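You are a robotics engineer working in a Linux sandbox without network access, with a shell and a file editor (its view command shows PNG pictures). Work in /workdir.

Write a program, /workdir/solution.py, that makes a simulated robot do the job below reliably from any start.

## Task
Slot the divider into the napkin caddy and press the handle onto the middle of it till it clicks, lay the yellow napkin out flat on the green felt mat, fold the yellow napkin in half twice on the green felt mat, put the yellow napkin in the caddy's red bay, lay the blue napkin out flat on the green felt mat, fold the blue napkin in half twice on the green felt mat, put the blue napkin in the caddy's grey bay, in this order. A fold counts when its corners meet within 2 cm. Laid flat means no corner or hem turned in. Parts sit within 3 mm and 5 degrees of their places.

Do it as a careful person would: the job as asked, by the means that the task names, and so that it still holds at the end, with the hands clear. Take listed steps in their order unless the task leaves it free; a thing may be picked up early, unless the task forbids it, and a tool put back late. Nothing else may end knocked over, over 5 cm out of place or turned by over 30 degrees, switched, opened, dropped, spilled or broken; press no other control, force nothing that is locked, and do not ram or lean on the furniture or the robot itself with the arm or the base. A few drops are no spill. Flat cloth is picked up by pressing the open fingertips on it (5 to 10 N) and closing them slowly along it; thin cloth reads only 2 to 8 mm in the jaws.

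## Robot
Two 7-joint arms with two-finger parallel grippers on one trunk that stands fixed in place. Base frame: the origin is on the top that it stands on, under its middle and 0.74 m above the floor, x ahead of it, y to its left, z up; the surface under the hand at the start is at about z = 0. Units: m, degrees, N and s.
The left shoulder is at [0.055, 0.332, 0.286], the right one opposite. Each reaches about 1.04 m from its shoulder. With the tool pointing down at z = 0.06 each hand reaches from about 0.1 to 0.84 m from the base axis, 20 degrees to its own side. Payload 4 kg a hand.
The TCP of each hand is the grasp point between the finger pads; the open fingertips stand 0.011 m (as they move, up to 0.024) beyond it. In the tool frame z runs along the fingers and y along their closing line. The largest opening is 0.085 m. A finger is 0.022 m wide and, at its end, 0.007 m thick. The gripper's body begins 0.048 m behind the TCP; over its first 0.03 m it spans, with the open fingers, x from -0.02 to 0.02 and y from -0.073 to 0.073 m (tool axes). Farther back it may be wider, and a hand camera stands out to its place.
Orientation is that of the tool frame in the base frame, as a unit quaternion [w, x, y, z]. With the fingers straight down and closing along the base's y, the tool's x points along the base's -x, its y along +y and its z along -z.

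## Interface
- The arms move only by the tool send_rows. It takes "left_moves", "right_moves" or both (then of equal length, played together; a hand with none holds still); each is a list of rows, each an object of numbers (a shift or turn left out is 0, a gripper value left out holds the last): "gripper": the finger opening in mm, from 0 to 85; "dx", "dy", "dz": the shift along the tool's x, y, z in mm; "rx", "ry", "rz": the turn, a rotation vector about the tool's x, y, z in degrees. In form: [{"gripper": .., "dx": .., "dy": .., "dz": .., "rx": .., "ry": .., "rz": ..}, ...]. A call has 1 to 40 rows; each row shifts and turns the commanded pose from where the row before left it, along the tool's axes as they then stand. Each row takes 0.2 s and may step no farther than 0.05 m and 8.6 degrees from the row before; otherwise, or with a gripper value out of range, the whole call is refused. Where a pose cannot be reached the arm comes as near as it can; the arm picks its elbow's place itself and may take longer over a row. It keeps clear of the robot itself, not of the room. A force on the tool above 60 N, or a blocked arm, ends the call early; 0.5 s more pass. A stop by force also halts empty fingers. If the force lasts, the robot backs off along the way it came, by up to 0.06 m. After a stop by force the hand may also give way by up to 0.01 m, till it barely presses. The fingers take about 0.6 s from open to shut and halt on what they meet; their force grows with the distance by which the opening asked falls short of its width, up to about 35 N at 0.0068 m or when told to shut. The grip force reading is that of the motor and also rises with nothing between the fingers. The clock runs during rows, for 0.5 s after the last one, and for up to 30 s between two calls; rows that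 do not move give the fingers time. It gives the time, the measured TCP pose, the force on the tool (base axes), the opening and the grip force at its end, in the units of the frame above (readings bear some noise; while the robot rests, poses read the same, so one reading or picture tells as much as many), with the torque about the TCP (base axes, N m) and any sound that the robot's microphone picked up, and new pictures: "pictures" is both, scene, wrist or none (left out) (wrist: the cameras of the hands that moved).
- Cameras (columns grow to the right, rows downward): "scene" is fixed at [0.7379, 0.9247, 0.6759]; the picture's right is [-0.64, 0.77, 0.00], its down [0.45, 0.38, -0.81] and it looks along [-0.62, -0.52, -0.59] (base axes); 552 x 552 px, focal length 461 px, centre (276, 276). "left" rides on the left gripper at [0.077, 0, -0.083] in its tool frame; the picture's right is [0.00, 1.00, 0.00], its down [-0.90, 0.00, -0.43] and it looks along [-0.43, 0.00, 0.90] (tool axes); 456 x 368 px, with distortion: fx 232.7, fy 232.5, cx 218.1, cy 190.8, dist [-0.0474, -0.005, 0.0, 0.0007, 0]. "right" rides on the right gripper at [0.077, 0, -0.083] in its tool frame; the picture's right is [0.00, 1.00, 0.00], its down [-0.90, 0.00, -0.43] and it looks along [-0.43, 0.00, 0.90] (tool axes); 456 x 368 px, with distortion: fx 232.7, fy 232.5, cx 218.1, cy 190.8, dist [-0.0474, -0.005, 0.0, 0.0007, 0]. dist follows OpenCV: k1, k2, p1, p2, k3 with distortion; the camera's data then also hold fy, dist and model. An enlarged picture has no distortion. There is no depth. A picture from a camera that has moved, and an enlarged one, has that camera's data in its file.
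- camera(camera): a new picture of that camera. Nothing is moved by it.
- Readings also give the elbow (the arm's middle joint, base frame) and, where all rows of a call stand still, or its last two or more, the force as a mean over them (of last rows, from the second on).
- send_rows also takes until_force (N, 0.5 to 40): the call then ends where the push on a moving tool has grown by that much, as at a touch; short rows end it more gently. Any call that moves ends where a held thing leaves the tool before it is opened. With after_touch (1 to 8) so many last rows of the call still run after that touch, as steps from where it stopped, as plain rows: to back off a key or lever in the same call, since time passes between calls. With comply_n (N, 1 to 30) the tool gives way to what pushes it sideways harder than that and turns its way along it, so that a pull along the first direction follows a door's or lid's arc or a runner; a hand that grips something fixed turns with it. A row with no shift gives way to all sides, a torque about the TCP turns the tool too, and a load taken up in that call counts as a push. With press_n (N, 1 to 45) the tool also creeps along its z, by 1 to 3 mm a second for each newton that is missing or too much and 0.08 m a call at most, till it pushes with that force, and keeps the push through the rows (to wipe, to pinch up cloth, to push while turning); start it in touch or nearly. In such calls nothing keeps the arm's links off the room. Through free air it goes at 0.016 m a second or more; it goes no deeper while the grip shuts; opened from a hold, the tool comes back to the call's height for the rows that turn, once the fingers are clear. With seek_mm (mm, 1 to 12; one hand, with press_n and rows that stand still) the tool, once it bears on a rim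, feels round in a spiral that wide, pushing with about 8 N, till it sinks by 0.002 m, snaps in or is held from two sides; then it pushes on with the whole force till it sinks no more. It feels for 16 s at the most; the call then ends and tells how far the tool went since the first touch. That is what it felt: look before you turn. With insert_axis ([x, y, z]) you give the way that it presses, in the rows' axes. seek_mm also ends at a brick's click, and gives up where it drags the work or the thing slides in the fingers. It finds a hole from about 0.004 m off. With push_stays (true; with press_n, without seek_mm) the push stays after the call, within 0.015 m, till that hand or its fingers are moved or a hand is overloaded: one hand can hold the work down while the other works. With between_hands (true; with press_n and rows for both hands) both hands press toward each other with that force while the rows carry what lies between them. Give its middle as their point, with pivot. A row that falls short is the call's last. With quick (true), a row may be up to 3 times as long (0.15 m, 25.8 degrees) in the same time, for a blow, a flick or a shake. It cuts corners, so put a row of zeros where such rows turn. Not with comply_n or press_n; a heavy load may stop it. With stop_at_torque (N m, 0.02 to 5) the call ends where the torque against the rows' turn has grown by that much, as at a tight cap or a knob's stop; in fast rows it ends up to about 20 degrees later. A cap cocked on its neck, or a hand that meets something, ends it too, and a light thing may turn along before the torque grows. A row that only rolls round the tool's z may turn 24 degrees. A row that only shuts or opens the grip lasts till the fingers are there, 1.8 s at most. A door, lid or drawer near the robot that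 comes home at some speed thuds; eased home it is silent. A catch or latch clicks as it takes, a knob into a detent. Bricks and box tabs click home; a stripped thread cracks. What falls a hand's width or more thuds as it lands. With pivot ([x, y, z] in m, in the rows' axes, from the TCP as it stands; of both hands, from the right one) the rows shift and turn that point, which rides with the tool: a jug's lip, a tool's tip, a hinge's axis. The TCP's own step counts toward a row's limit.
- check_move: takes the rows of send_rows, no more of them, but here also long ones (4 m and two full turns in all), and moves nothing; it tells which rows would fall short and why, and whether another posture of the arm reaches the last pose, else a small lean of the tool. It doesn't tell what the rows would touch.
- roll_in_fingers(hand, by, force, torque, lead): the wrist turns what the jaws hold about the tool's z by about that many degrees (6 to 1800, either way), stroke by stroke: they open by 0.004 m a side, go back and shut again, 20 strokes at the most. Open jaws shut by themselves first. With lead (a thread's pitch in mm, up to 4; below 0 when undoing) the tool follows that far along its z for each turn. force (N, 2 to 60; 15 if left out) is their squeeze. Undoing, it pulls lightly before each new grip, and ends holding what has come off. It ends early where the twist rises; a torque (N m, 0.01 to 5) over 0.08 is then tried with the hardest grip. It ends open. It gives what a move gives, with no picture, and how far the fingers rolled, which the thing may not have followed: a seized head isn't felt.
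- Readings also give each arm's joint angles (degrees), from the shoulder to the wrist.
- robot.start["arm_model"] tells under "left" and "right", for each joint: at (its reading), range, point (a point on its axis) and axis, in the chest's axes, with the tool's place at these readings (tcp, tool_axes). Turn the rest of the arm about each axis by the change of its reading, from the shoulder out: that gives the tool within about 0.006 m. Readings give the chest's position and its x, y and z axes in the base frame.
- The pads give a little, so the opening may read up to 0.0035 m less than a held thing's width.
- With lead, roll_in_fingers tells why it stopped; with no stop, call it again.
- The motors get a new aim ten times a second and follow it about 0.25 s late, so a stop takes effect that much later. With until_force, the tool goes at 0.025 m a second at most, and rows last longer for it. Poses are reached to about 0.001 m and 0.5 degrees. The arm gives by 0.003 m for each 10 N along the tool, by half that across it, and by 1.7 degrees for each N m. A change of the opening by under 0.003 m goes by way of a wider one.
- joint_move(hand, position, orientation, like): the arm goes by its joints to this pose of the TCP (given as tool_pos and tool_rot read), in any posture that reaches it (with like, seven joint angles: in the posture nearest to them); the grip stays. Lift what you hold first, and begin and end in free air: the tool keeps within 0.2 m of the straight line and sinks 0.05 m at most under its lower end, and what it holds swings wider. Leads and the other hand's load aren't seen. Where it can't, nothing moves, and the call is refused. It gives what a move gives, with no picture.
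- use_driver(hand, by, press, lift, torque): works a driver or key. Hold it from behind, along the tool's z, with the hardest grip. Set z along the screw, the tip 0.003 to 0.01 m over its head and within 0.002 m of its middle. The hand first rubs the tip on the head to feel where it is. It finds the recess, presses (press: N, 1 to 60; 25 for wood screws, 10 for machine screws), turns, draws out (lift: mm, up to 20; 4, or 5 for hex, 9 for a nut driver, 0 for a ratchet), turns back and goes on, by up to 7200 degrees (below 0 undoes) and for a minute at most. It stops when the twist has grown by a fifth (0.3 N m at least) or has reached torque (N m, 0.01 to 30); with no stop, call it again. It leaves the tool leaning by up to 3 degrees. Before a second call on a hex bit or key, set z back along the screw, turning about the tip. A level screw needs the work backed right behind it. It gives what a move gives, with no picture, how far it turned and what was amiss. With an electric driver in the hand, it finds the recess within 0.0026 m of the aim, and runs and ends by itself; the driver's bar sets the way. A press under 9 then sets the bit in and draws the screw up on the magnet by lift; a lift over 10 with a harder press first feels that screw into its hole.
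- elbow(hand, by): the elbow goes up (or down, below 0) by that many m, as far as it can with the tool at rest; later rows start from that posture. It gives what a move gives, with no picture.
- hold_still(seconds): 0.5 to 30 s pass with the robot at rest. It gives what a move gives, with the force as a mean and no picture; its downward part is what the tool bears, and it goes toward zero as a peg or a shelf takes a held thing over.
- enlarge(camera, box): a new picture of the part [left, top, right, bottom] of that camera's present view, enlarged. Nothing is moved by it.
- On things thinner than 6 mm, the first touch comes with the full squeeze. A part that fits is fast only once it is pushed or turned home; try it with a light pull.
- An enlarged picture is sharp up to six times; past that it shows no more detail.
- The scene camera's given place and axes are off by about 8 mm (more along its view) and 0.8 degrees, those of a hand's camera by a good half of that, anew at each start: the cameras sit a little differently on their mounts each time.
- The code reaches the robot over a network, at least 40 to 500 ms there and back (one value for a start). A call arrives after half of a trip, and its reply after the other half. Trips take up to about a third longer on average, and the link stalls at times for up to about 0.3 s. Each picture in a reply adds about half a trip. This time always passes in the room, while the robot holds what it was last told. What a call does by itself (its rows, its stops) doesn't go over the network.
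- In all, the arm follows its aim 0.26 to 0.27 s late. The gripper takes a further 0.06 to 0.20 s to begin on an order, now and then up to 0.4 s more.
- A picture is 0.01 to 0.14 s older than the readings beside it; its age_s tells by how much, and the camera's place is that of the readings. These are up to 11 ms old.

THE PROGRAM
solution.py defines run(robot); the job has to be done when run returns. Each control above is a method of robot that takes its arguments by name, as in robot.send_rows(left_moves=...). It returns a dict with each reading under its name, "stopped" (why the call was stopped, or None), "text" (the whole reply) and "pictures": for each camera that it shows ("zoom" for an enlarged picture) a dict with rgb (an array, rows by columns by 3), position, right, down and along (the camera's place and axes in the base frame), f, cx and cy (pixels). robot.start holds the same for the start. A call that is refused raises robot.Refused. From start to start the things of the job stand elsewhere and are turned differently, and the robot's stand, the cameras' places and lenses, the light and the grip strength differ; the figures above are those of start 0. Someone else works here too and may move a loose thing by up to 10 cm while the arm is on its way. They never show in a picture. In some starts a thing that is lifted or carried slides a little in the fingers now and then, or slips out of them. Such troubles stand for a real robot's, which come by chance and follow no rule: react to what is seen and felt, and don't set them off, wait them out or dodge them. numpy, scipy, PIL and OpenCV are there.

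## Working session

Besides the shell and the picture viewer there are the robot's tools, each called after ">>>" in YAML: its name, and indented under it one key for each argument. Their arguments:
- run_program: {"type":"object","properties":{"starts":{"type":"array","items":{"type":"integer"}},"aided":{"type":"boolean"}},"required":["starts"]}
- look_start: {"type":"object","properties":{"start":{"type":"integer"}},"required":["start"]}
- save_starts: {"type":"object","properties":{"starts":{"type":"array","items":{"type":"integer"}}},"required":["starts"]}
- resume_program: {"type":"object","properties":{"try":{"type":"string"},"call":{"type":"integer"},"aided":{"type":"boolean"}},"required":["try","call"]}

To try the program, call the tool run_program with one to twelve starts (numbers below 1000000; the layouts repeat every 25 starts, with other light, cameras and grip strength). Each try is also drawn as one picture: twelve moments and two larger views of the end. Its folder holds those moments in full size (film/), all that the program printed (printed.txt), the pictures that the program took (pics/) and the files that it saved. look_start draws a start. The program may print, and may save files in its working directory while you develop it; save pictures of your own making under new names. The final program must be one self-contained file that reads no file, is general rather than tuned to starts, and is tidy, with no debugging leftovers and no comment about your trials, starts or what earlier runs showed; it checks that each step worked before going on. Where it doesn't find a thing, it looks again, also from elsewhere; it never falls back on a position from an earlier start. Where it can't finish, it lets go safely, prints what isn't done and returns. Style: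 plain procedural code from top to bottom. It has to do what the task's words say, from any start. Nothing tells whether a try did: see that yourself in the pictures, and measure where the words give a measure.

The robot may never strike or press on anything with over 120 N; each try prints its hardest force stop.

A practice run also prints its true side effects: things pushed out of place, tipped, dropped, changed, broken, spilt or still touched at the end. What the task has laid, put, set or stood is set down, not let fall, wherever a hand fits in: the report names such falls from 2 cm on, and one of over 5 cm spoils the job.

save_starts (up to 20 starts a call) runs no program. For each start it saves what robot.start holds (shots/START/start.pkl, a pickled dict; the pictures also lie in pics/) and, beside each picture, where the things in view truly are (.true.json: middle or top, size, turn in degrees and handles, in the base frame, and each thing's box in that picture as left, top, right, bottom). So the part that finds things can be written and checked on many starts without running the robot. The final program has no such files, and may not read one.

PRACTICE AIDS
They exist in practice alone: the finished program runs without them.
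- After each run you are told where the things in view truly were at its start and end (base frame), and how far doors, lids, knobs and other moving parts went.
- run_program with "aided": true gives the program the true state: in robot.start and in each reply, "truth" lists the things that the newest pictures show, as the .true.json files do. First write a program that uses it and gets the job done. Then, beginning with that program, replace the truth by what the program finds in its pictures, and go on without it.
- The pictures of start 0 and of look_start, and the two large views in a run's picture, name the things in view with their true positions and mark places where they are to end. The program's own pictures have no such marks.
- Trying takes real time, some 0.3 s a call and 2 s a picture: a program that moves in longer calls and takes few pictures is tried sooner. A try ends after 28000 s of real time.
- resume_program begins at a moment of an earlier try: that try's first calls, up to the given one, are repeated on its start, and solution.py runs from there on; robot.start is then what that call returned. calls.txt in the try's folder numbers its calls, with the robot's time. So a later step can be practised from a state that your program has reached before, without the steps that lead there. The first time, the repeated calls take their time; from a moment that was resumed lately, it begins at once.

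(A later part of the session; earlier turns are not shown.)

```bash
cd /workdir; cat src/60_spread.py; cat src/50_cloth.py
```

```text
# ---------------------------------------------------------------- laying a napkin out flat

PINCH_MM = 44
LAYING_SLACK = [(18, 22, 22)] * 4 + [(18, 22, 18)] * 2


def stages(ways, first, last=None):
    return {hand: way[first:last] for hand, way in ways.items()}


def press_down(hands, press):
    for _ in range(5):
        send({hand: [{"dz": 0.0}] * 3 for hand in hands}, press_n=press)
        if all(STATE["reply"][hand + "_contact_force"][2] > 0.6 * press for hand in hands):
            return
    raise Setback("the fingertips felt no table")


def touch_down(ways, width, press):
    """Come down from the second stance of each way to the first, and press there; a hand without a way keeps aside."""
    travel({hand: ways[hand][1] if hand in ways else REST[hand] for hand in HANDS}, grip=width, settle=0)
    move({hand: [way[0] + np.r_[up * UP, 0, 0, 0] for up in (0.03, 0.003)] for hand, way in ways.items()}, step=0.02, settle=1)
    press_down(ways, press)


def check_hold(hands):
    for hand in hands:
        if opening(hand) < 0.0006:
            raise Setback(f"the {hand} hand has no cloth")


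def pinch(ways, width=PINCH_MM):
    """Press the open fingertips on the cloth and shut them along it; a hand that gets too little tries again, wider and harder."""
    def shut(hands, mm, press):
        rows = [{"gripper": float(left)} for left in np.linspace(mm, 0, round(mm / 12) + 1)[1:]] + [{"dz": 0.0}]
        send(dict.fromkeys(hands, rows), press_n=press)

    touch_down(ways, width, 6)
    shut(ways, width, 6)
    empty = [hand for hand in ways if opening(hand) < 0.0014]
    if empty:
        dev_log("NOTE", "again", *[opening(h) for h in empty])  # DEV
        set_grip(empty, 10, 0)
        shift(empty, 0.015 * UP, step=0.005, grip=(10, width + 12))
        move({hand: [ways[hand][0] + np.r_[0.002 * UP, 0, 0, 0]] for hand in empty}, step=0.005, settle=1)
        press_down(empty, 9)
        shut(empty, width + 12, 9)
    check_hold(ways)


def let_go(ways, width=28):
    """Open a little and leave the cloth by these ways."""
    set_grip(ways, width)
    move(ways, step=0.018, settle=0)


def flat_middle():
    """Where the flat napkin's middle belongs: on the mat, and with its corners clear of the left column."""
    mat, column = STATE["mat"][0], STATE["shoulder"]["left"]
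    return np.array([max(mat[0] + 0.015, column[0] + 0.19), np.clip(column[1] + 0.058, mat[1] - 0.033, mat[1])])


def laying_stances(span, way, skew, yaws):
    """Both hands' stances from holding the cloth up to leaving it, drawn along x (way: +1 or -1) over the mat."""
    mat, home = STATE["mat"][0], flat_middle()
    depth = np.interp(span, (0.25, 0.3), (0.25, 0.22))
    if way < 0:
        start, end, low = STATE["front"] + 0.032, max(home[0] - 0.105, mat[0] + 0.165 - depth), depth - 0.03
    else:
        start, end, low = home[0] - 0.095, STATE["front"] - 0.021, depth - 0.002
    y = home[1] - 0.005 - max(0, 0.122 - span / 2)
    path = ((start, depth + 0.04), (start, low), ((start + end) / 2, low / 2 + 0.015 * way), (end - way * 0.04, 0.03), (end, 0.012), (end + 0.005, 0.08))
    return {hand: [stance((x + max(0, sign * skew), y + sign * np.sqrt(span ** 2 - skew ** 2) / 2), z, yaws[hand]) for x, z in path]
            for hand, sign in (("left", 1), ("right", -1))}


def plan_pair(points, body, skew, tug):
    """The ways on which two hands pinch these points (left, right), lift the napkin and lay it down; skew sets the left ahead."""
    line, middle = points[0] - points[1], np.mean(points, 0)
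    swing, span = wrap(90 - np.degrees(skew / 0.3) - heading(line)), np.linalg.norm(line) - 0.012
    if abs(swing) > 115 or span < 0.09:
        return np.inf, None
    way = 1 if skew == 0 and (body - middle) @ toward(heading(line) - 90) < 0 else -1
    wanted = laying_stances(span, way, skew, dict.fromkeys(HANDS, heading(line) + swing))
    hang = (wanted["left"][0] + wanted["right"][0])[:2] / 2
    for hand, point, sign in zip(HANDS, points, (1, -1)):
        wanted[hand][:0] = [stance(point, MAT_TOP, heading(line))] + [
            stance(middle + k * (hang - middle) + sign * span / 2 * toward(heading(line) + k * swing), z, heading(line) + k * swing)
            for k, z in ((0, 0.09), (0.45, 0.24))]
    cost, ways = fit_ways(wanted, [(10, 18, 0), (12, 20, 10), (18, 22, 22)] + LAYING_SLACK)
    return cost + abs(swing) / 60, lambda: spread_by_pair(ways, way, skew, tug)


def spread_by_pair(ways, way, skew, tug):
    """Lift the napkin by two points, draw it taut (with a tug, to free a caught hem) and lay it down. Gives its middle and the way it trails."""
    pinch(ways)
    move(stages(ways, 1, 4), step=0.03)
    check_hold(HANDS)
    line = (present("left") - present("right"))[:3]
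    slack = (0.3 if skew or tug else 0.245) - np.linalg.norm(line)
    if slack > 0.02 and abs(force_on("left")[1] - force_on("right")[1]) < 3:
        shift(["left"], slack * unit(line), step=0.0025, until_force=6 if tug else 2, settle=0)
        span = np.linalg.norm((present("left") - present("right"))[:3]) - 0.008
        ways = fit_ways(laying_stances(span, way, skew, {hand: ways[hand][3][3] for hand in HANDS}), LAYING_SLACK, (0,))[1] or ways
    dev_snap("hang", np.r_[(ways["left"][-6] + ways["right"][-6])[:2] / 2, 0.16], 0.2)  # DEV
    check_hold(HANDS)
    move(stages(ways, -6, -1), step=0.025)
    check_hold(HANDS)
    let_go(stages(ways, -1))
    return (ways["left"][-2] + ways["right"][-2])[:2] / 2 - (0.11 * way, 0), np.array([-way, 0])


def plan_trail(hand, tip):
    """The way on which one hand lifts the napkin clear by a tip and trails it out."""
    grasp, mat, sign = stance(tip["grasp"], MAT_TOP, heading(tip["inward"])), STATE["mat"][0], 1 if hand == "left" else -1
    end = np.array([mat[0] / 2 + 0.19, mat[1] - 0.07 + sign * 0.2])
    twist = np.clip(wrap(-90 * sign - grasp[3]), -70, 70)
    wanted = [grasp, at_height(grasp, 0.12)] + [stance(end - (0, sign * back), z, grasp[3] + twist)
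                                                for back, z in ((0.2, 0.36), (0.4, 0.36), (0.21, 0.17), (0.05, 0.025), (0, 0.012), (0, 0.08))]
    cost, ways = fit_ways({hand: wanted}, [(20, 20, 0), (25, 20, 20)] + [(40, 30, 30)] * 3 + [(40, 20, 20)] * 3)
    return cost, lambda: trail(ways, end, np.array([0, -sign]))


def trail(ways, end, back):
    """Gives the napkin's middle and the way it trails."""
    pinch(ways)
    move(stages(ways, 1, 4), step=0.035, settle=3)
    check_hold(ways)
    move(stages(ways, 4, -1), step=0.03)
    check_hold(ways)
    let_go(stages(ways, -1))
    return end + 0.17 * back, back


def moves_for(napkin, tips, flaw, tangled):
    """The moves that may open the napkin further: their worth, the points they pinch, and their planners.

    Trailed by any tip, a heap ends in one of its own corners. Laid down by the far end and a point
    beside that corner, it shows a whole hem in one layer. Laid down by that hem, it lies open.
    If it lies open but for a flaw, the hem that is nearest to that is worth most. A tangle is pulled apart by its ends.
    """
    line, body, moves = napkin["outline"], napkin["middle"], []

    def pair(worth, a, b, skew):
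        tug = tangled or flaw is not None
        worth *= 1 if flaw is None else np.interp(np.linalg.norm((a + b) / 2 - flaw), (0.06, 0.2), (5, 1))
        moves.append((worth, [a, b], [lambda: plan_pair([a, b], body, skew, tug), lambda: plan_pair([b, a], body, -skew, tug)]))

    for tip in tips:
        moves.append((0.2 * tip["score"], [tip["grasp"]], [lambda hand=hand, tip=tip: plan_trail(hand, tip) for hand in HANDS]))
        far = max(tips, key=lambda other: np.linalg.norm(other["at"] - tip["at"]))
        axis = far["at"] - tip["at"]
        pair(tangled * np.interp(np.linalg.norm(axis), (0.15, 0.26), (0.2, 0.25)), tip["grasp"], far["grasp"], 0.04)
        for side in (1, -1):
            beside = line[(tip["index"] + side * 75) % len(line)]
            aside = abs((beside - tip["at"]) @ toward(heading(axis) + 90))
            worth = tip["score"] * np.interp(np.linalg.norm(axis), (0.26, 0.31), (0, 1)) * np.interp(aside, (0.015, 0.06), (0.2, 0.35))
            worth *= napkin["area"] < 0.8 * SIDE ** 2
            pair(worth, beside + 0.016 * inward_at(napkin, beside) + 0.008 * unit(axis), far["grasp"], 0.06)
        for other in tips:
            hem, chord = np.roll(line, -tip["index"], 0)[:(other["index"] - tip["index"]) % len(line)], other["at"] - tip["at"]
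            worth = np.interp(np.linalg.norm(chord), (0.205, 0.255, 0.283, 0.3), (0, 1, 1, 0))
            worth *= np.interp(np.abs((hem - tip["at"]) @ toward(heading(chord) + 90)).max(initial=0), (0.018, 0.04), (1, 0))
            worth *= np.interp([tip["angle"], other["angle"]], (52, 74, 115, 150), (0, 1, 1, 0.5)).prod()
            pair(1.3 * worth * np.sqrt(tip["score"] * other["score"]), tip["grasp"], other["grasp"], 0)
    return moves


def open_up(napkin, memory, flaw):
    """Make the most promising move that is within reach."""
    tips = tips_of(napkin)
    if tips and memory["trailed"] is not None:
        max(tips, key=lambda tip: tip["at"] @ memory["trailed"])["score"] = 1.0

    def free(point):
        return (clearance(np.r_[point, 0]) > 0.035 and point[0] < STATE["front"] - 0.013
                and np.linalg.norm(napkin["others"] - point, axis=1).min(initial=1) > 0.033)

    def repeats(points):
        return sum(len(tried) == len(points) and np.abs(np.subtract(tried, points)).max() < 0.025 for tried in memory["tried"][-3:])

    tangled = [len(points) for points in memory["tried"][-2:]] == [1, 1] and np.ptp(napkin["outline"], axis=0).max() < 0.28
    moves = [(worth * 0.4 ** repeats(points), points, planners)
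             for worth, points, planners in moves_for(napkin, tips, flaw, tangled) if worth > 0 and all(map(free, points))]
    for worth, points, planners in sorted(moves, key=lambda entry: -entry[0])[:14]:
        cost, act = min((planner() for planner in planners), key=lambda plan: plan[0])
        dev_log("choice", worth, points, cost)  # DEV
        if cost < 60:
            dev_napkin("pick", napkin, DEV["colour"], points, tips)  # DEV
            memory["tried"].append(points)
            near, trailed = act()
            memory.update(near=near, trailed=trailed, slides=0)
            return
    raise Setback("no tip of the napkin is within reach")


def square_round_napkin(napkin):
    """The corners of the square that the napkin would fill if it lay flat, and how far and where the cloth falls short of it."""
    line = napkin["outline"][::4]

    def misses(x):
        beyond = np.abs((line - x[:2]) @ turn("z", 500 * x[2])[:2, :2]).max(1) - SIDE / 2
        return np.r_[beyond, np.repeat(np.maximum(beyond, 0), 3)]

    middle, _, angle = cv2.minAreaRect((line * 1000).astype(np.float32))
    x = least_squares(misses, np.r_[np.array(middle) / 1000, angle / 500], loss="soft_l1", f_scale=0.002).x
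    square = x[:2] + SIDE / np.sqrt(2) * toward(500 * x[2] + np.arange(45, 360, 90)).T
    rim = np.linspace(square, np.roll(square, -1, 0), 20).reshape(-1, 2)
    gaps = np.linalg.norm(rim[:, None] - napkin["outline"], axis=2).min(1)
    bare = (gaps > 0.7 * gaps.max()) & (np.linalg.norm(rim - rim[gaps.argmax()], axis=1) < 0.08)
    return square, gaps.max(), rim[bare].mean(0)


def plan_slide(paths, yaws):
    stops = ((0, 0.06), (0, MAT_TOP), (1, MAT_TOP), (1, 0.06))
    return min((fit_ways({hand: [stance(path[i], z, yaw) for i, z in stops] for hand, path in paths.items()}, [(40, 20, 15)] * 4)
                for yaw in yaws), key=lambda plan: plan[0])


def slide(plans, press, width=0):
    """Press the fingertips down and draw them along the table, by the cheapest of these plans."""
    cost, ways = min(plans, key=lambda plan: plan[0])
    dev_log("slide", cost, press)  # DEV
    if ways is None:
        raise Setback("that part of the napkin is out of reach")
    touch_down({hand: way[1::-1] for hand, way in ways.items()}, width, press)
    move({hand: [present(hand, way[1][3]) + way[2] - way[1]] for hand, way in ways.items()}, step=0.007, press_n=press, settle=0)
    move(stages(ways, 3), step=0.02, settle=0)


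def stroke_out(napkin, bare):
    """Stroke a flap that lies turned in on top of the napkin out toward the place that it leaves bare."""
    crease = napkin["outline"][np.linalg.norm(napkin["outline"] - bare, axis=1).argmin()]
    out = -inward_at(napkin, crease)
    path = crease - (0.008 + 0.5 * np.linalg.norm(bare - crease)) * out, bare + 0.008 * out
    dev_napkin("stroke", napkin, DEV["colour"], path, [])  # DEV
    slide([plan_slide({hand: path}, [heading(out) + 90]) for hand in HANDS], 2.5)


def smooth(napkin, square):
    """Draw the napkin to or fro by two corners, spreading them: wrinkles come out, and what is tucked under rolls out behind."""
    home = flat_middle()
    stops = {-1: home[0] - SIDE / 2 + 0.016, 1: STATE["front"] - 0.018}
    way = 1 if square[:, 0].mean() < (stops[1] + stops[-1]) / 2 else -1
    inner = cv2.erode(napkin["mask"].astype(np.uint8), cv2.getStructuringElement(cv2.MORPH_ELLIPSE, (37, 27)))
    inner = napkin["origin"] + CELL * np.argwhere(inner)[:, ::-1]
    inner = inner[inner[:, 0] < stops[1]]
    corners = [square[np.argmax(square @ (way, sign))] for sign in (1, -1)]
    starts = [inner[np.linalg.norm(inner - corner, axis=1).argmin()] for corner in corners]
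    span = np.linalg.norm(starts[0] - starts[1])
    span += np.clip(0.6 * (SIDE - 0.023 - span), 0, 0.03)
    dev_napkin("slide", napkin, DEV["colour"], [*square, *starts], [])  # DEV
    side = home[1] - SIDE / 2 + 0.013
    slide([plan_slide({"left": (starts[0], (stops[way], side + span)), "right": (starts[1], (stops[way], side))}, (0, 90))], 3.5)


def flatten_once(napkin, memory):
    """Give the napkin's corners if it lies flat on the mat, or else make one move toward that."""
    square, gap, bare = square_round_napkin(napkin)
    share = napkin["area"] / SIDE ** 2
    dev_log("share", share, "gap", gap, "off", beyond_mat(square).max(), "whole", napkin["whole"])  # DEV
    slides, on_mat = memory["slides"], beyond_mat(square).max() < 0.012
    if gap < np.interp(slides, (1, 4), (0.007, 0.009)) and share > 0.93 and on_mat and slides:
        dev_napkin("flat", napkin, DEV["colour"], square, [])  # DEV
        return square
    if gap > 0.075 or share < 0.62 or slides >= (5 if gap < 0.03 else 3) + (not on_mat):
        open_up(napkin, memory, bare if share > 0.85 else None)
        return None
    memory.update(slides=slides + 1, trailed=None, near=flat_middle() + (0.02, 0))
    if slides == 2 and 0.009 < gap < 0.045:
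        stroke_out(napkin, bare)
    else:
        smooth(napkin, square)
    return None


# ---------------------------------------------------------------- seeing a napkin

CELL = 0.001
SIDE, FIRST_STRIPE = 0.275, 0.034
NAPKINS = ("yellow", "blue")


def beyond_mat(points):
    """How far points lie beyond the mat's edge; below 0 they are on it."""
    middle, axes = STATE["mat"]
    return (np.abs((np.asarray(points)[..., :2] - middle[:2]) @ axes[:2, :2]) - MAT_HALF[:2]).max(-1)


def hull_mask(view, points, grid):
    """Which cells of a level grid lie behind the convex body round these points, as seen by a camera."""
    return sample(dict(view, free=outline_mask(view, points)), grid)[1]


def napkin_in(view, colour, middle, half=0.3, z=MAT_TOP + 0.002, within=None):
    """The napkin as seen from above: picture, mask and outline (anticlockwise, a point each mm), or None.

    It is sought between the points given as within, or else outside the caddy.
    """
    grid = level_grid(middle, half, z, CELL)
    rgb, seen = sample(view, grid)
    caddy = np.concatenate([corners_of(box[:2], box[2] + 0.003) for box in STATE["obstacles"]])
    seen &= ~hull_mask(view, caddy, grid) if within is None else hull_mask(view, within, grid)
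    smooth = cv2.GaussianBlur(rgb, (0, 0), 0.8)
    dyed = opened(coloured(smooth, colour) & seen, 1)
    body = largest(opened(closed(dyed, 5), 3))
    if body.sum() < 2500:
        return None
    near = cv2.dilate(body.astype(np.uint8), disc(8)) > 0
    mask = closed(dyed & near, 5)
    felt = opened(coloured(smooth, "felt") & seen, 2)
    if felt.sum() > 500:
        on_mat = beyond_mat(grid) < -0.004
        light = on_mat & near & seen & (smooth[..., 0] > 1.7 * np.median(smooth[felt][:, 0])) & closed(mask, 12)
        mask = (mask & ~on_mat) | closed((dyed & near) | light, 2)
    mask = ndimage.binary_fill_holes(largest(opened(mask, 1)))
    contour = max(cv2.findContours(mask.astype(np.uint8), cv2.RETR_EXTERNAL, cv2.CHAIN_APPROX_NONE)[0], key=len)[::-1, 0]
    line = ndimage.gaussian_filter1d(grid[contour[:, 1], contour[:, 0], :2], 1.2, axis=0, mode="wrap")
    length = np.r_[0, np.cumsum(np.linalg.norm(np.diff(line, axis=0), axis=1))]
    outline = np.stack([np.interp(np.arange(0, length[-1], CELL), length, c) for c in line.T], 1)
    tint = np.subtract(*chroma(smooth))
    hidden = cv2.erode(seen.astype(np.uint8), disc(3), borderValue=0) == 0
    others = opened(coloured(smooth, NAPKINS[colour == "yellow"]) | coloured(smooth, "teal"), 3) & seen
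    return {"rgb": rgb, "mask": mask, "origin": grid[0, 0, :2], "outline": outline, "middle": grid[mask][:, :2].mean(0),
            "area": mask.sum() * CELL ** 2, "hidden": hidden, "whole": (mask & hidden).sum() < 12, "eye": view["pos"],
            "paleness": 1 - tint / np.median(tint[mask]), "others": grid[others][::20, :2]}


def cell_of(napkin, xy):
    return np.clip(np.round((np.asarray(xy) - napkin["origin"]) / CELL).astype(int), 0, len(napkin["mask"]) - 1)


def value_at(napkin, name, xy):
    cell = cell_of(napkin, xy)
    return napkin[name][cell[..., 1], cell[..., 0]]


def inward_at(napkin, point):
    """The way from a point of the outline into the cloth."""
    cloth = napkin["origin"] + 2 * CELL * np.argwhere(napkin["mask"][::2, ::2])[:, ::-1]
    return unit(cloth[np.linalg.norm(cloth - point, axis=1) < 0.04].mean(0) - point)


def tips_of(napkin):
    """The outline's convex points, each with its chance of being one of the napkin's own corners.

    The stripes keep farther from a corner than from any other point of the hem.
    """
    line = napkin["outline"]

    def bend(span):
        ahead, behind = np.roll(line, -span, 0) - line, line - np.roll(line, span, 0)
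        return wrap(np.degrees(np.arctan2(ahead[:, 1], ahead[:, 0]) - np.arctan2(behind[:, 1], behind[:, 0])))

    inner = cv2.erode(napkin["mask"].astype(np.uint8), disc(4)) > 0
    stripes = napkin["origin"] + CELL * np.argwhere(inner & (napkin["paleness"] > 0.3))[:, ::-1]
    sharp = bend(6) + bend(16)
    tips = []
    for i in np.flatnonzero((sharp == ndimage.maximum_filter1d(sharp, 21, mode="wrap")) & (sharp > 55)):
        sides = [unit(line[(i + 24 * way) % len(line)] - line[(i + 4 * way) % len(line)]) for way in (1, -1)]
        angle = np.degrees(np.arccos(np.clip(sides[0] @ sides[1], -1, 1)))
        plain = np.linalg.norm(stripes - line[i], axis=1).min(initial=0.04)
        chance = np.interp(plain, (0.018, 0.027), (0.15, 0.65)) * np.interp(sharp[i], (70, 140), (0.15, 1))
        inward = inward_at(napkin, line[i])
        if not value_at(napkin, "hidden", line[i]):
            tips.append({"at": line[i], "index": i, "inward": inward, "angle": angle, "score": chance,
                         "grasp": line[i] + np.interp(angle, (50, 80), (0.031, 0.025)) * inward})
    return tips


def look_at_napkin(colour, near=None):
    """Look down on the napkin with the hand that is better placed; search for it if it is not near the given point."""
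    middle, yaw, looks = STATE["mat"][0][:2], 0, 0
    for lookout in middle + np.array([[0, -0.2], [0, -0.2], [0.05, 0], [0.05, -0.4], [-0.15, -0.3], [0.05, 0.1], [0.05, 0]]):
        if near is None:
            travel(REST, grip=85)
            napkin = napkin_in(snapshot("scene"), colour, middle - (0.1, 0.15), 0.38)
            near = lookout if napkin is None else napkin["middle"]
        hand = "left" if near[1] > 0.27 else "right"
        napkin = napkin_in(look_down(hand, near, 0.46 if hand == "left" else 0.38, yaw), colour, near)
        if napkin is None:
            near = None
            continue
        low, high, looks = napkin["outline"].min(0) - 0.02, napkin["outline"].max(0) + 0.02, looks + 1
        if napkin["whole"] or looks > 1:
            box = [[x, y, 0] for x in (low[0], high[0]) for y in (low[1], high[1])]
            return napkin_in(close_up(hand, box), colour, (low + high) / 2) or napkin
        near, yaw = (low + high) / 2, 90 * (high - low)[::-1].argmax() * (-1 if hand == "left" else 1)
    raise Setback(f"the {colour} napkin is not in sight")
```

```bash
cd /workdir; cat src/10_core.py; cat src/90_dev.py; cat exp/common.py; cat tools/sum.py tools/f3.py
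```

```text
"""Assemble the napkin caddy, then spread, fold and stow the yellow and the blue napkin.

Lengths are in m and angles in degrees, in the robot's base frame. A hand's "stance" is
[x, y, z, yaw, lean_x, lean_y]: the place of its shut fingertips, the heading of its camera side,
and how far the fingers lean from straight down toward x and y. A "pose" is (TCP, rotation matrix).
"""
import cv2
import numpy as np
from scipy import ndimage
from scipy.optimize import least_squares
from scipy.spatial.transform import Rotation

HANDS = ("left", "right")
CAMERAS = ("left", "right", "scene")
OTHER = {"left": "right", "right": "left"}
UPPER_ARM, FOREARM, WRIST_TO_TCP, TCP_TO_TIP = 0.4208, 0.3143, 0.3095, 0.024
GIVE = np.array([0.00015, 0.00015, 0.0003])
CAMERA_AT = np.array([0.077, 0.0, -0.083])
CAMERA_AXES = np.array([[0, 1, 0], [-0.903, 0, -0.4296], [-0.4296, 0, 0.903]])
REST = {"left": np.array([0.2, 0.72, 0.22, 0, 0, 0]), "right": np.array([0.35, -0.1, 0.22, 60, 0, 0])}
# Balls that cover a hand: x, y, z in the tool frame, and radius.
HAND_BALLS = np.array([
    [0, 0, 0.005, 0.022], [0, 0.02, -0.02, 0.026], [0, -0.02, -0.02, 0.026],
    [0, 0.042, -0.057, 0.028], [0, -0.042, -0.057, 0.028], [0, 0, -0.11, 0.046], [-0.032, 0, -0.09, 0.03],
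    [0.079, 0, -0.089, 0.027], [0.06, 0.025, -0.14, 0.029], [0.06, -0.025, -0.14, 0.029],
    [0, 0, -0.16, 0.043], [0, 0, -0.21, 0.043], [0, 0, -0.26, 0.048], [0, 0, -0.31, 0.058]])
UP = np.array([0.0, 0.0, 1.0])
MAT_TOP = 0.003

# The robot, its last reply, the poses it was last told, and what has been measured so far.
STATE = {}


class Setback(Exception):
    """A step did not work out; the caller looks again or gives up."""


# ---------------------------------------------------------------- geometry

def unit(vector):
    return np.asarray(vector, float) / max(np.linalg.norm(vector), 1e-12)


def heading(vector):
    return float(np.degrees(np.arctan2(vector[1], vector[0])))


def toward(angle):
    return np.array([np.cos(np.radians(angle)), np.sin(np.radians(angle))])


def wrap(angle, period=360):
    return (angle + period / 2) % period - period / 2


def turn(axes, angles):
    return Rotation.from_euler(axes, angles, degrees=True).as_matrix()


def joined(pose, inner):
    """The pose that is given as inner in the axes of pose."""
    return pose[0] + pose[1] @ inner[0], pose[1] @ inner[1]


def inverse(pose):
    return -pose[1].T @ pose[0], pose[1].T


def stance(xy, z, yaw, lean=(0, 0)):
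    return np.array([xy[0], xy[1], z, yaw, lean[0], lean[1]], float)


def at_height(s, z):
    return np.r_[s[:2], z, s[3:]]


def pose_of(stances):
    s = np.asarray(stances, float)
    zero = np.zeros(s.shape[:-1])
    lean = Rotation.from_rotvec(np.stack([s[..., 5], -s[..., 4], zero], -1), degrees=True)
    yaw = Rotation.from_rotvec(np.stack([zero, zero, s[..., 3]], -1), degrees=True)
    rot = (lean * yaw).as_matrix() * [1, -1, -1]
    return s[..., :3] - TCP_TO_TIP * rot[..., 2], rot


def stance_of(pose):
    pos, rot = pose
    lean = unit(rot[:2, 2]) * np.degrees(np.arccos(np.clip(-rot[2, 2], -1, 1)))
    upright = Rotation.from_rotvec([-lean[1], lean[0], 0], degrees=True).as_matrix() @ rot
    return np.r_[pos + TCP_TO_TIP * rot[:, 2], heading(upright[:, 0]), lean]


def drawn_back(s, by):
    """A stance shifted back along the fingers."""
    return np.r_[s[:3] - by * pose_of(s)[1][:, 2], s[3:]]


# ---------------------------------------------------------------- model of the arms

def solve_arm(hand, pos, rot):
    """Elbow-up joint angles (without the third joint), elbows and wrists for arrays of poses."""
    shoulder = STATE["shoulder"][hand]
    wrist = pos - WRIST_TO_TCP * rot[:, :, 2]
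    w = wrist - shoulder
    azimuth = np.arctan2(w[:, 1], w[:, 0])
    bend = np.arccos(np.clip(((w ** 2).sum(1) - UPPER_ARM ** 2 - FOREARM ** 2) / (2 * UPPER_ARM * FOREARM), -1, 1))
    pitch = (np.arctan2(np.hypot(w[:, 0], w[:, 1]), w[:, 2])
             - np.arctan2(FOREARM * np.sin(bend), UPPER_ARM + FOREARM * np.cos(bend)))
    elbow = shoulder + UPPER_ARM * np.c_[np.sin(pitch) * np.cos(azimuth), np.sin(pitch) * np.sin(azimuth), np.cos(pitch)]
    m = Rotation.from_euler("ZY", np.c_[azimuth, pitch + bend]).inv().as_matrix() @ rot * [-1, -1, 1]
    joints = np.c_[azimuth, pitch, bend, np.arctan2(m[:, 1, 2], m[:, 0, 2]),
                   np.arccos(np.clip(m[:, 2, 2], -1, 1)), np.arctan2(m[:, 2, 1], -m[:, 2, 0])]
    return np.degrees(joints), elbow, wrist


def poses_of_joints(hand, joints):
    upper = turn("ZY", joints[:, :2])
    fore = turn("ZY", np.c_[joints[:, 0], joints[:, 1] + joints[:, 2]])
    rot = fore @ turn("ZYZ", joints[:, 3:]) * [-1, -1, 1]
    reach = UPPER_ARM * upper[:, :, 2] + FOREARM * fore[:, :, 2] + WRIST_TO_TCP * rot[:, :, 2]
    return STATE["shoulder"][hand] + reach, rot


def joints_at(hand, pose):
    return solve_arm(hand, pose[0][None], pose[1][None])[0][0]


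def distance_to(points, boxes):
    return np.min([np.ones(points.shape[:-1])] + [np.linalg.norm(np.maximum(np.abs((points - middle) @ axes) - half, 0), axis=-1)
                                                  for middle, axes, half in boxes], 0)


def clearance(points):
    """How far points are from the caddy and what stands in it."""
    return distance_to(points, STATE["obstacles"])


def arm_body(hand, pos, rot):
    """For arrays of poses: the balls that cover the arm (centres, radii), its ease, and its joint angles.

    Ease is the least margin to a joint's end, the robot's columns, the table and the caddy:
    below 0 a pose is out of the question, from 1 on it is comfortable.
    """
    pos, rot = np.reshape(pos, (-1, 3)), np.reshape(rot, (-1, 3, 3))
    q, elbow, wrist = solve_arm(hand, pos, rot)
    shoulder = STATE["shoulder"][hand]
    grip = pos[:, None] + np.einsum("nij,kj->nki", rot, HAND_BALLS[:, :3])
    links = [wrist + (elbow - wrist) * k for k in (0.2, 0.4, 0.6, 0.8, 1)]
    links += [elbow + (shoulder - elbow) * k for k in (0.2, 0.4, 0.6, 0.8)]
    centres = np.concatenate([grip, np.stack(links, 1)], 1)
    radii = np.r_[HAND_BALLS[:, 3], 0.05, 0.05, 0.05, 0.058, 0.068, 0.058, 0.055, 0.055, 0.06]
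    outer, size = centres[:, :-5], radii[:-5]
    posts = [(s[:2], low, high, r) for s in STATE["shoulder"].values() for low, high, r in ((0, 0.3, 0.047), (0.27, 0.3, 0.066))]
    posts += [((0, 0), 0, 0.09, 0.05), ((-0.01, 0), 0, 2, 0.035)]
    gap, wide = np.full(len(pos), 1.0), size + 0.008 * (np.arange(len(size)) < 5)
    for xy, low, high, radius in posts:
        beyond = outer[..., 2] - np.clip(outer[..., 2], low, high)
        gap = np.minimum(gap, (np.hypot(np.linalg.norm(outer[..., :2] - xy, axis=2), beyond) - wide - radius).min(1))
    over_table = np.linalg.norm(np.maximum(outer[..., ::2] - (STATE["front"], 0), 0), axis=-1)
    room = (np.minimum(over_table, clearance(outer)) - size)[:, 3:].min(1)
    ease = np.min([(q[:, 1] - 2) / 5, (143 - q[:, 2]) / 6, (q[:, 2] - 18) / 20, (135 - abs(q[:, 3])) / 40, (q[:, 4] - 5) / 14,
                   (113 - q[:, 4]) / 10, (168 - abs(q[:, 5])) / 25, (165 - abs(q[:, 0])) / 10,
                   (np.linalg.norm((wrist - shoulder)[:, :2], axis=1) - 0.14) / 0.06,
                   (gap - 0.014) / 0.016, (room - 0.002) / 0.01], 0)
    return centres, radii, ease, q


def gap_between(body, other):
    return (np.linalg.norm(body[0][:, :, None] - other[0][:, None], axis=3) - body[1][:, None] - other[1]).min((1, 2))


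def ease_of(tracks):
    """The least ease along tracks of poses that are played together; a hand without a track holds still."""
    bodies = {hand: arm_body(hand, *tracks.get(hand, STATE["aim"][hand])) for hand in HANDS}
    if any(np.abs(np.diff(bodies[hand][3], axis=0)).max(initial=0) > 90 for hand in tracks):
        return -1.0
    margins = [bodies[hand][2] for hand in tracks] + [(gap_between(*bodies.values()) - 0.008) / 0.025]
    # A track may begin in a tight spot as long as it gets no tighter.
    return min(m.min() if m[0] > 0.1 or len(m) == 1 else m.min() - m[0] + 0.1 for m in margins)


# ---------------------------------------------------------------- moving

def measured(hand):
    w, x, y, z = STATE["reply"][hand + "_tool_rot"]
    return np.array(STATE["reply"][hand + "_tool_pos"]), Rotation.from_quat([x, y, z, w]).as_matrix()


def opening(hand):
    return STATE["reply"][hand + "_grip_width"]


def force_on(hand):
    return np.array(STATE["reply"].get(hand + "_mean force", STATE["reply"][hand + "_contact_force"]))


def present(hand, near_yaw=0.0):
    s = stance_of(STATE["aim"][hand])
    s[3] = near_yaw + wrap(s[3] - near_yaw)
    return s


def send(rows, **options):
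    """Send rows ({hand: list}). After a stop or a press, the hands' aims are where they have got to."""
    STATE["reply"] = STATE["robot"].send_rows(**{hand + "_moves": rows[hand] for hand in rows}, **options)
    STATE["heard"] += str(STATE["reply"].get("heard", ""))
    STATE["grip"].update({hand: row["gripper"] for hand in rows for row in rows[hand] if "gripper" in row})
    if STATE["reply"]["stopped"] or "press_n" in options:
        for hand in rows:
            pos, rot = measured(hand)
            STATE["aim"][hand] = pos - rot @ (GIVE * (STATE["reply"][hand + "_contact_force"] @ rot)), rot
    return STATE["reply"]["stopped"]


def set_grip(hands, mm, wait=1):
    send({hand: [{"gripper": float(mm)}] + [{"dz": 0.0}] * wait for hand in hands})


def pause(hands, count=3):
    send({hand: [{"dz": 0.0}] * count for hand in hands})


def play(tracks, step=0.04, grip=None, settle=2, **options):
    """Follow finely sampled tracks of poses, easing in and out. Gives True if a touch ended the move.

    grip is an opening in mm, or a first and a last one.
    """
    cost = np.max([np.maximum(np.linalg.norm(np.diff(pos, axis=0), axis=1) / step,
                              Rotation.from_matrix(rot[:-1].transpose(0, 2, 1) @ rot[1:]).magnitude() / np.radians(7.5))
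                   for pos, rot in tracks.values()], 0)
    progress = np.r_[0, np.cumsum(cost + 1e-9)]
    ramp = [0.25, 0.6] if step > 0.006 else []
    speeds = np.array(ramp + [1.0] * int(max(1, np.ceil(progress[-1] - 2 * sum(ramp)))) + ramp[::-1])
    marks = np.interp(np.cumsum(speeds) / speeds.sum() * progress[-1], progress, np.arange(len(progress)))
    rows = {}
    for hand, (pos, rot) in tracks.items():
        p, r = STATE["aim"][hand]
        rows[hand] = []
        for mark in marks:
            i = min(int(mark), len(pos) - 2)
            p_next = pos[i] + (mark - i) * (pos[i + 1] - pos[i])
            r_next = rot[i] @ (Rotation.from_matrix(rot[i].T @ rot[i + 1]) ** (mark - i)).as_matrix()
            change = np.r_[r.T @ (p_next - p) * 1000, Rotation.from_matrix(r.T @ r_next).as_rotvec(degrees=True)]
            rows[hand].append(dict(zip(("dx", "dy", "dz", "rx", "ry", "rz"), change.tolist())))
            if grip is not None:
                rows[hand][-1]["gripper"] = round(float(np.interp(mark, (0, len(pos) - 1), np.resize(grip, 2))), 1)
            p, r = p_next, r_next
        rows[hand] += [{"dz": 0.0}] * settle
    for first in range(0, len(marks) + settle, 40):
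        stopped = send({hand: rows[hand][first:first + 40] for hand in rows}, **options)
        if stopped and "until_force" in options and "as much as was asked" in stopped:
            return True
        if stopped and "left the tool" in stopped and all(STATE["grip"][hand] > 0 for hand in tracks):
            # Cloth that only lay against the open fingers has come away from them.
            done = sum(np.linalg.norm(pos[:-1] - STATE["aim"][hand][0], axis=1) for hand, (pos, _) in tracks.items()).argmin()
            return play({hand: (pos[done:], rot[done:]) for hand, (pos, rot) in tracks.items()}, step, None, settle, **options)
        if stopped:
            raise Setback(stopped)
    for hand, (pos, rot) in tracks.items():
        if np.linalg.norm(measured(hand)[0] - pos[-1]) > (0.012 if settle else 0.025):
            STATE["aim"].update({moved: measured(moved) for moved in tracks})
            raise Setback(f"the {hand} hand fell short of its aim")
        p, r = measured(hand)
        trust = 0.3 if settle else 0.0
        STATE["aim"][hand] = pos[-1] + trust * (p - pos[-1]), rot[-1] @ (Rotation.from_matrix(rot[-1].T @ r) ** trust).as_matrix()
    return False


def track_through(stances, samples=12):
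    stances = np.array(stances)
    marks = np.linspace(0, len(stances) - 1, samples * (len(stances) - 1) + 1)
    return pose_of(np.stack([np.interp(marks, np.arange(len(stances)), column) for column in stances.T], 1))


def move(ways, **options):
    """Go in straight lines through stances ({hand: list}), both hands in step."""
    tracks = {hand: track_through([present(hand, way[0][3]), *way]) for hand, way in ways.items()}
    if ease_of(tracks) < -0.25:
        raise Setback("no clear way for the arms")
    return play(tracks, **options)


def shift(hands, offset, **options):
    return move({hand: [present(hand) + np.r_[offset, 0, 0, 0]] for hand in hands}, **options)


def travel(goals, **options):
    """Bring hands to stances through free air, by the joints, on a way that keeps the arms apart."""
    now = {hand: joints_at(hand, STATE["aim"][hand]) for hand in goals}
    end = {hand: joints_at(hand, pose_of(goals[hand])) for hand in goals}
    floor = {hand: min(present(hand)[2], goals[hand][2], 0.11) - 0.012 for hand in goals}
    routes = {}
    for hand in goals:
        a, b, rest = now[hand], end[hand], joints_at(hand, pose_of(REST[hand]))
        a_high, b_high = (joints_at(hand, pose_of(at_height(s, max(s[2], 0.17)))) for s in (present(hand), goals[hand]))
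        routes[hand] = []
        for way in ([a, b], [a, a_high, b_high, b], [a, rest, rest, b]):
            for timing in ((0, 1), (0, 0.55), (0.45, 1)):
                marks = np.interp(np.linspace(0, 1, 97), timing, (0, len(way) - 1))
                track = poses_of_joints(hand, np.stack([np.interp(marks, range(len(way)), j) for j in np.array(way).T], 1))
                tips = track[0] + TCP_TO_TIP * track[1][:, :, 2]
                if tips[:, 2].min() > floor[hand] and clearance(tips).min() > min(0.025, *(0.7 * clearance(tips[[0, -1]]))):
                    routes[hand].append(track)
    best, best_ease = None, 0.0
    for choice in sorted(np.ndindex(*[len(r) for r in routes.values()]), key=sum):
        tracks = {hand: routes[hand][i] for hand, i in zip(routes, choice)}
        ease = min(ease_of(tracks), 0.6)
        if ease > best_ease + (0.1 if best else 0):
            best, best_ease = tracks, ease
        if best_ease >= 0.5:
            break
    if best is None:
        raise Setback("no clear way for the arms")
    play(best, **options)
    for hand in goals:
        if np.linalg.norm(STATE["reply"][hand + "_elbow"] - solve_arm(hand, *best[hand])[1][-1]) > 0.11:
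            STATE["reply"] = STATE["robot"].elbow(hand=hand, by=0.15)


def easiest(hand, stances, costs, other=None):
    """The stance that is cheapest and comfortable, with the other hand where it is or at the given stance."""
< truncated lines 322-328 >
...ch")
    return np.array(stances[int(total.argmin())])


def variants(wanted, slack):
    """Stances near a wanted one, with their departures from it and what these cost.

    slack tells how many degrees matter little: of twist, of lean about the closing line, and of lean along it.
    """
    steps = [np.linspace(-2, 2, count) if amount else [0] for amount, count in zip(slack, (5, 11, 7))]
    units = np.array(np.meshgrid(*steps)).reshape(3, -1).T
    away = units * slack
    yaw = wanted[3] + away[:, 0]
    lean = wanted[4:] + away[:, 1:2] * toward(yaw).T + away[:, 2:] * toward(yaw + 90).T
    stances = np.c_[np.tile(wanted[:3], (len(away), 1)), yaw, lean]
    if wanted[2] <= MAT_TOP:
        # On the table it is the fingertips' lower edge, not their middle, that has to be at the place.
        across = pose_of(stances)[1][:, :, 0]
        stances[:, :3] += 0.009 * np.clip(across[:, 2:] / 0.17, -1, 1) * across
    return stances, away, (units ** 2).sum(1)


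def cheapest_chain(stages, extra):
    """One variant from each stage, so that their costs and the changes between them add up to the least."""
    total, pointers = stages[0]["cost"] + extra[0], []
    for stage, more in zip(stages[1:], extra[1:]):
        through = total[:, None] + stage["change"]
        pointers.append(through.argmin(0))
        total = through.min(0) + stage["cost"] + more
    chain = [int(total.argmin())]
    for pointer in pointers[::-1]:
        chain.insert(0, int(pointer[chain[0]]))
    return chain, total.min()


def fit_ways(wanted, slacks, flips=(0, 180)):
    """Twist and lean the wanted stances ({hand: list}) till the arms can pass through them in step.

    A flip turns a hand about its fingers for the whole way; a hand without stances is at rest.
    Gives the cost and the ways, or (inf, None).
    """
    def strain(ease):
        return 3 * np.clip(1 - ease, 0, 1) ** 2 + 30 * np.maximum(0.2 - ease, 0)

    def stages_of(hand, flip):
        stages = []
        for s, slack in zip(wanted[hand], slacks):
            stances, away, cost = variants(s + [0, 0, 0, flip, 0, 0], slack)
            centres, radii, ease, joints = arm_body(hand, *pose_of(stances))
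            for body in resting:
                ease = np.minimum(ease, (gap_between((centres, radii), body) - 0.008) / 0.025)
            keep = ease >= min(0, ease.max())
            stage = {"stances": stances[keep], "away": away[keep], "joints": joints[keep], "body": (centres[keep], radii),
                     "cost": (cost + strain(ease))[keep]}
            if stages:
                stage["change"] = (((stages[-1]["away"][:, None] - stage["away"]) / 25) ** 2).sum(2) + (
                    np.abs(stages[-1]["joints"][:, None] - stage["joints"]).max(2) / 70) ** 4
            stages.append(stage)
        return stages

    resting = [arm_body(hand, *pose_of(REST[hand])) for hand in HANDS if hand not in wanted]
    options = {hand: [stages_of(hand, flip) for flip in flips] for hand in wanted}
    best = np.inf, None
    for choice in np.ndindex(*[len(flips)] * len(wanted)):
        stages = {hand: options[hand][i] for hand, i in zip(wanted, choice)}
        chains = {hand: cheapest_chain(stages[hand], [0] * len(slacks)) for hand in wanted}
        if sum(cost for _, cost in chains.values()) > best[0]:
            continue
        for hand, weight in zip(HANDS * 3, (0.03, 0.1, 0.3, 1, 1, 1)) if len(wanted) == 2 else ():
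            others = [(stage["body"][0][i:i + 1], stage["body"][1]) for stage, i in zip(stages[OTHER[hand]], chains[OTHER[hand]][0])]
            chains[hand] = cheapest_chain(stages[hand], [weight * strain((gap_between(stage["body"], other) - 0.008) / 0.025)
                                                         for stage, other in zip(stages[hand], others)])
        ways = {hand: [stage["stances"][i] for stage, i in zip(stages[hand], chains[hand][0])] for hand in wanted}
        cost = sum(cost for _, cost in chains.values())
        bodies = [arm_body(hand, *track_through(way, 6)) for hand, way in ways.items()]
        if cost < best[0] and min(body[2].min() for body in bodies) > -0.1 and gap_between(*bodies, *resting).min() > 0.008:
            best = cost, ways
    return best


# ---------------------------------------------------------------- DEV
import pickle, os, time, traceback, sys
np.set_printoptions(precision=4, suppress=True, linewidth=220)
DEV = {"n": 0, "calls": 0, "truth": {}, "t0": time.time()}
def dev_log(*a):
    if DEV.get("offline"):
        if DEV["offline"] > 1: print(*a)
        return
    with open("log.txt", "a") as f: print("[%d %.0fs]" % (DEV["calls"], STATE["reply"]["t"]), *[round(float(x), 4) if isinstance(x, (float, np.floating)) else x for x in a], file=f)
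def dev_view(view):
    DEV["n"] += 1
    view["id"] = "%03d_%s_%s" % (DEV["calls"], view["camera"], sys._getframe(2).f_code.co_name)
    view["truth"] = dict(DEV["truth"]); view["mat"] = STATE.get("mat"); view["caddy"] = STATE.get("caddy")
    os.makedirs("v", exist_ok=True)
    pickle.dump(view, open("v/%s.pkl" % view["id"], "wb"))
def dev_img(name, rgb):
    if DEV.get("offline"): DEV["img"] = rgb; return
    os.makedirs("d", exist_ok=True)
    cv2.imwrite("d/%03d_%s.png" % (DEV["calls"], name), np.clip(rgb, 0, 255).astype(np.uint8)[:, :, ::-1])
def dev_snap(name, p, half=0.2, camera="scene"):
    p = np.r_[p, 0][:3]
    v = close_up(camera, [p + half * np.array(d) for d in np.r_[np.eye(3), -np.eye(3)]])
    im = v["rgb"].copy()
    for n, t in DEV["truth"].items():
        if n.endswith("napkin"):
            for i, u in enumerate(project(v, t["own_corners"]).astype(int)):
                cv2.circle(im, tuple(map(int, u)), 3, (255, 0, 0), 1); cv2.putText(im, str(i), (int(u[0]) + 4, int(u[1]) - 4), 0, 0.45, (255, 0, 0))
    dev_img(name, im)
def dev_truth(name, tag=""):
    t = DEV["truth"].get(name)
    if t:
        dev_log("TRUTH", tag, name, *[t[k] for k in ("own_corners", "lies_open", "top_z", "centre", "yaw", "tilt") if k in t])
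    return t
def dev_mark(tag):
    dev_log("MARK", tag, "real", round(time.time() - DEV["t0"]))
    pickle.dump({k: v for k, v in STATE.items() if k != "robot"}, open("state_%03d.pkl" % DEV["calls"], "wb"))
class DevRobot:
    def __init__(self, robot):
        self.r = robot; self.start = robot.start; self.Refused = robot.Refused
        DEV["truth"].update({t["name"]: t for t in robot.start.get("truth", [])})
    def __getattr__(self, name):
        def call(**kw):
            r = getattr(self.r, name)(**kw); DEV["calls"] += 1
            DEV["truth"].update({t["name"]: t for t in r.get("truth", [])})
            if "t" in r:
                hs = [h for h in HANDS if h + "_moves" in kw or kw.get("hand") == h]
                st = [f.name for f in traceback.extract_stack()[:-1] if f.filename.endswith("solution.py") and f.name not in ("send", "play", "run")]
                extra = {k: r[k] for k in r if not k.startswith(("left_", "right_", "chest", "stopped")) and "allow" not in k and k not in ("text", "t", "truth", "pictures")}
                with open("calls.log", "a") as f:
                    print(DEV["calls"], r["t"], ">".join(st[-3:]), [len(v) for k, v in kw.items() if k.endswith("moves")][:1], {k: v for k, v in kw.items() if not k.endswith("moves")} or "",
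                          *["%s %s w%.1f F%s j%d/%d" % (h[0].upper(), ",".join("%.1f" % (1000 * x) for x in r[h + "_tool_pos"]), ",".join("%.1f" % x for x in r[h + "_contact_force"]) and 1000 * r[h + "_grip_width"], ",".join("%.1f" % x for x in r[h + "_contact_force"]), r[h + "_joint angles"][1], r[h + "_joint angles"][2]) for h in hs], (r["stopped"] or "")[:110], extra or "", file=f)
            return r
        return call
def dev_resume(robot):
    """Restore the state that was saved at the moment this run resumes from."""
    import glob
    if robot.start.get("t", 1) == 0: return False
    for f in sorted(glob.glob("/workdir/runs/*/state_*.pkl"), reverse=True):
        s = pickle.load(open(f, "rb"))
        if -0.3 < robot.start["t"] - s["reply"]["t"] < 6 and all(np.allclose(s["reply"][h + "_joint angles"], robot.start[h + "_joint angles"], atol=0.8) for h in HANDS):
            STATE.update(s); STATE.setdefault("front", s["mat"][0][0] + 0.223); STATE.update(robot=robot, reply=robot.start); DEV["calls"] = int(f[-7:-4]); dev_log("RESUMED", f); return True
    raise SystemExit("no state %s" % {k: v for k, v in robot.start.items() if k == "t" or "joint" in k})
def dev_napkin(name, nap, colour, picks=(), tips=None, truth=None):
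    im = np.clip(nap["rgb"] * 1.4, 0, 255).astype(np.uint8).copy()
    px = lambda p: tuple(int(v) for v in cell_of(nap, np.asarray(p)[:2]))
    for p in nap["outline"][::4]: im[px(p)[::-1]] = (255, 255, 255)
    for t in tips if tips is not None else tips_of(nap):
        cv2.circle(im, px(t["at"]), 2, (0, 255, 255), 1)
        cv2.putText(im, "%d" % (100 * t["score"] if "score" in t else t["angle"]), px(t["at"] - 0.018 * t["inward"] + [-0.008, 0.004]), 0, 0.38, (0, 255, 255))
    t = (truth or DEV["truth"]).get(colour + " napkin")
    for i, c in enumerate(t["own_corners"] if t else []):
        cv2.circle(im, px(c), 4, (255, 0, 0), 1); cv2.putText(im, str(i), px(np.array(c) + [0.005, -0.003, 0]), 0, 0.45, (255, 0, 0))
    for p in picks: cv2.drawMarker(im, px(p), (255, 0, 255), cv2.MARKER_TILTED_CROSS, 8, 2)
    c = np.clip(cell_of(nap, (nap["outline"].min(0) + nap["outline"].max(0)) / 2), 200, max(200, len(im) - 200))
    dev_img(name, im[c[1] - 200:c[1] + 200, c[0] - 200:c[0] + 200])
def dev_tips(tag, hands=HANDS, half=0.05):
    for h in hands:
        p, r = measured(h); dev_snap(tag + h[0], p + 0.024 * r[:, 2] + 0.015 * r[:, 0], half, h)
def dev_fit(name, views, pose, share):
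    dev_log("fit", name, pose[0], round(heading(pose[1][:, 0]), 2), "tilt", round(np.degrees(pose[1][2, 0]), 2), round(share, 2))
    for j, v in enumerate(views):
        im = np.clip(v["rgb"] * 1.3, 0, 255).astype(np.uint8)
        for (i, w, line, sights, count), miss in zip(*DEV["seen"]):
            if w is v:
                a, b = project(v, pose[0] + line @ pose[1].T)
                for u in (a, b): cv2.circle(im, tuple(int(round(x)) for x in u), 2, (0, 128, 255), 1)
                for u, m in zip(project(v, v["pos"] + sights @ v["axes"]), miss):
                    cv2.circle(im, tuple(int(round(x)) for x in u), 1, (0, 255, 0) if abs(m) < 1.2 else (255, 0, 255), -1)
        dev_img("fit%s%d" % (name, j), im)
def dev_error():
    e = sys.exc_info()
    dev_log("ERROR", repr(e[1]), " > ".join("%s:%d" % (f.name, f.lineno) for f in traceback.extract_tb(e[2])[-5:]))
def dev_pairs(colour):
    if colour + " napkin" not in DEV["truth"]: return [0] * 6
    c = np.array(dev_truth(colour + " napkin")["own_corners"]); return sorted(int(1000 * np.linalg.norm(c[i] - c[j])) for i in range(4) for j in range(i))
def dev_look(colour, napkin, memory):
    p = dev_pairs(colour); dev_mark("look")
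    if memory["stage"]:
        dev_log("NOTE", "F%d@%d" % (memory["stage"], DEV["calls"]), *(p[:2] if memory["stage"] == 1 else p[-1:])); dev_napkin("fold%d" % memory["stage"], napkin, colour, tips=[])
    if STATE["reply"]["t"] > DEV.get("until", 1e9) + 100 * bool(memory["stage"]): raise TimeoutError
def dev_bay(colour, napkin):
    if napkin is not None: dev_napkin("bay", napkin, colour, tips=[])
    dev_log("NOTE", "BAY", dev_pairs(colour)[-1]); dev_mark("look")
job = run
def dev_overhang(colour):
    if colour + " napkin" not in DEV["truth"]: return []
    snapshot("scene"); return (1000 * (np.array(DEV["truth"][colour + " napkin"]["own_corners"])[:, 0] - STATE["front"])).astype(int)
def dev_corners(tag):
    if DEV["colour"] + " napkin" not in DEV["truth"]: return
    dev_snap("lay" + tag, [STATE["front"] - 0.03, STATE["mat"][0][1] - 0.09, 0], 0.1); c = np.array(DEV["truth"][DEV["colour"] + " napkin"]["own_corners"])
    dev_log("NOTE", tag, *["%d:%d,%d" % (i, *(1000 * (p[:2] - [STATE["front"], STATE["mat"][0][1] - 0.032]))) for i, p in enumerate(c)])
def top(tag,near=None,side=True):
    colour=DEV['colour']
    nap=look_at_napkin(colour,STATE['mat'][0][:2] if near is None else near);dev_napkin(tag,nap,colour,tips=[])
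    if side: dev_snap('side',np.r_[nap['middle'],0.0],0.05+0.3*np.ptp(nap['outline'],axis=0).max())
    c=np.array(dev_truth(colour+' napkin',tag)['own_corners']);dev_log('PAIRS',sorted(int(1000*np.linalg.norm(c[i]-c[j])) for i in range(4) for j in range(i)),*rectangle_of(nap,0));dev_mark(tag)
    return nap
def which():
    snapshot('scene');DEV['colour']=min(NAPKINS,key=lambda c:np.linalg.norm(DEV['truth'].get(c+' napkin',{'centre':[9,9,9]})['centre']-STATE['mat'][0]))
def dump_yellow():
    snapshot('scene');c=DEV['truth']['yellow napkin']['centre'];to=STATE['caddy'][0][:2]+(0.03,0.06)
    ways=fit_ways({'left':[stance(c,z,0) for z in (0.003,0.1,0.32)]+[stance((0.36,0.5),0.34,0),stance(to,0.34,0),stance(to,0.14,0)]},[(40,20,0)]+[(40,20,20)]*5)[1]
    pinch(ways,70,8);move(stages(ways,1));set_grip(['left'],85)
import sys,glob,re,time
P=sys.argv[1] if len(sys.argv)>1 else sorted(glob.glob('/workdir/runs/*'))[-1].split('/')[-1][:3]
print(time.strftime('%T'))
for r in sorted(glob.glob(f'/workdir/runs/{P}*')):
    out=[];last=None
    for l in open(r+'/log.txt'):
        m=re.match(r'\[(\d+) (\d+)s\] (\w+) ?(.*)',l)
        if not m: continue
        c,t,k,rest=m.groups();w=rest.split()
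        if k=='share': out.append('|%s:%d%%g%d'%(c,100*float(w[0]),1000*float(w[2])))
        elif k=='choice': out.append(('P' if rest.count('array')==2 else 'T')+('x' if float(w[-1])>=60 else ''))
        elif k=='slide': out.append('S')
        elif k=='blue': out.append('BLUE' if w[0]=='1' else 'YEL')
        elif k=='ERROR': out.append('!'+rest.replace("Setback('the ",'')[:26]+'@'+'>'.join(x.split(':')[0][:8] for x in rest.split(' > ')[-3:]))
        elif k=='NOTE': out.append('{%s}'%rest)
        elif k=='MARK' and w[0] not in('look',): out.append('<%s %s %ss>'%(w[0],c,t))
    print(r.split('start')[-1],' '.join(out))
import sys,re,glob,pickle,numpy as np
for run in sys.argv[1:]:
  for r in sorted(glob.glob('/workdir/runs/%s*'%run)):
    flats=[int(f.split('/')[-1].split('_')[0]) for f in glob.glob(r+'/d/*_flat.png')];o=None;s=''
    for l in open(r+'/log.txt'):
        m=re.match(r'\[(\d+) \d+s\] TRUTH  (\w+ napkin) (\[\[.*?\]\])',l)
        if m:
            c=np.array(eval(m.group(3)))*1000
            if int(m.group(1)) in flats:
                k=np.argsort(-c[:,1]);L,R=(sorted(p,key=lambda k:c[k,0]) for p in (k[:2],k[2:]));o=[L[0],L[1],R[1],R[0]]
        m=re.search(r'NOTE (F2|PU|BAY)',l)
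        if m and o:
            d=c[o]-c[o[2]]*[1,1,0]
            if m.group(1)=='BAY': d=np.c_[d[:,1],-d[:,0],d[:,2]]
            if m.group(1)=='F2': s+='\n%s '%r[-3:]
            s+=m.group(1)+' '+' '.join('%3d,%3d,%3d'%tuple(p) for p in d[[0,1,3]])+' z%3d | '%d[2,2]
    print(s,end='')
```

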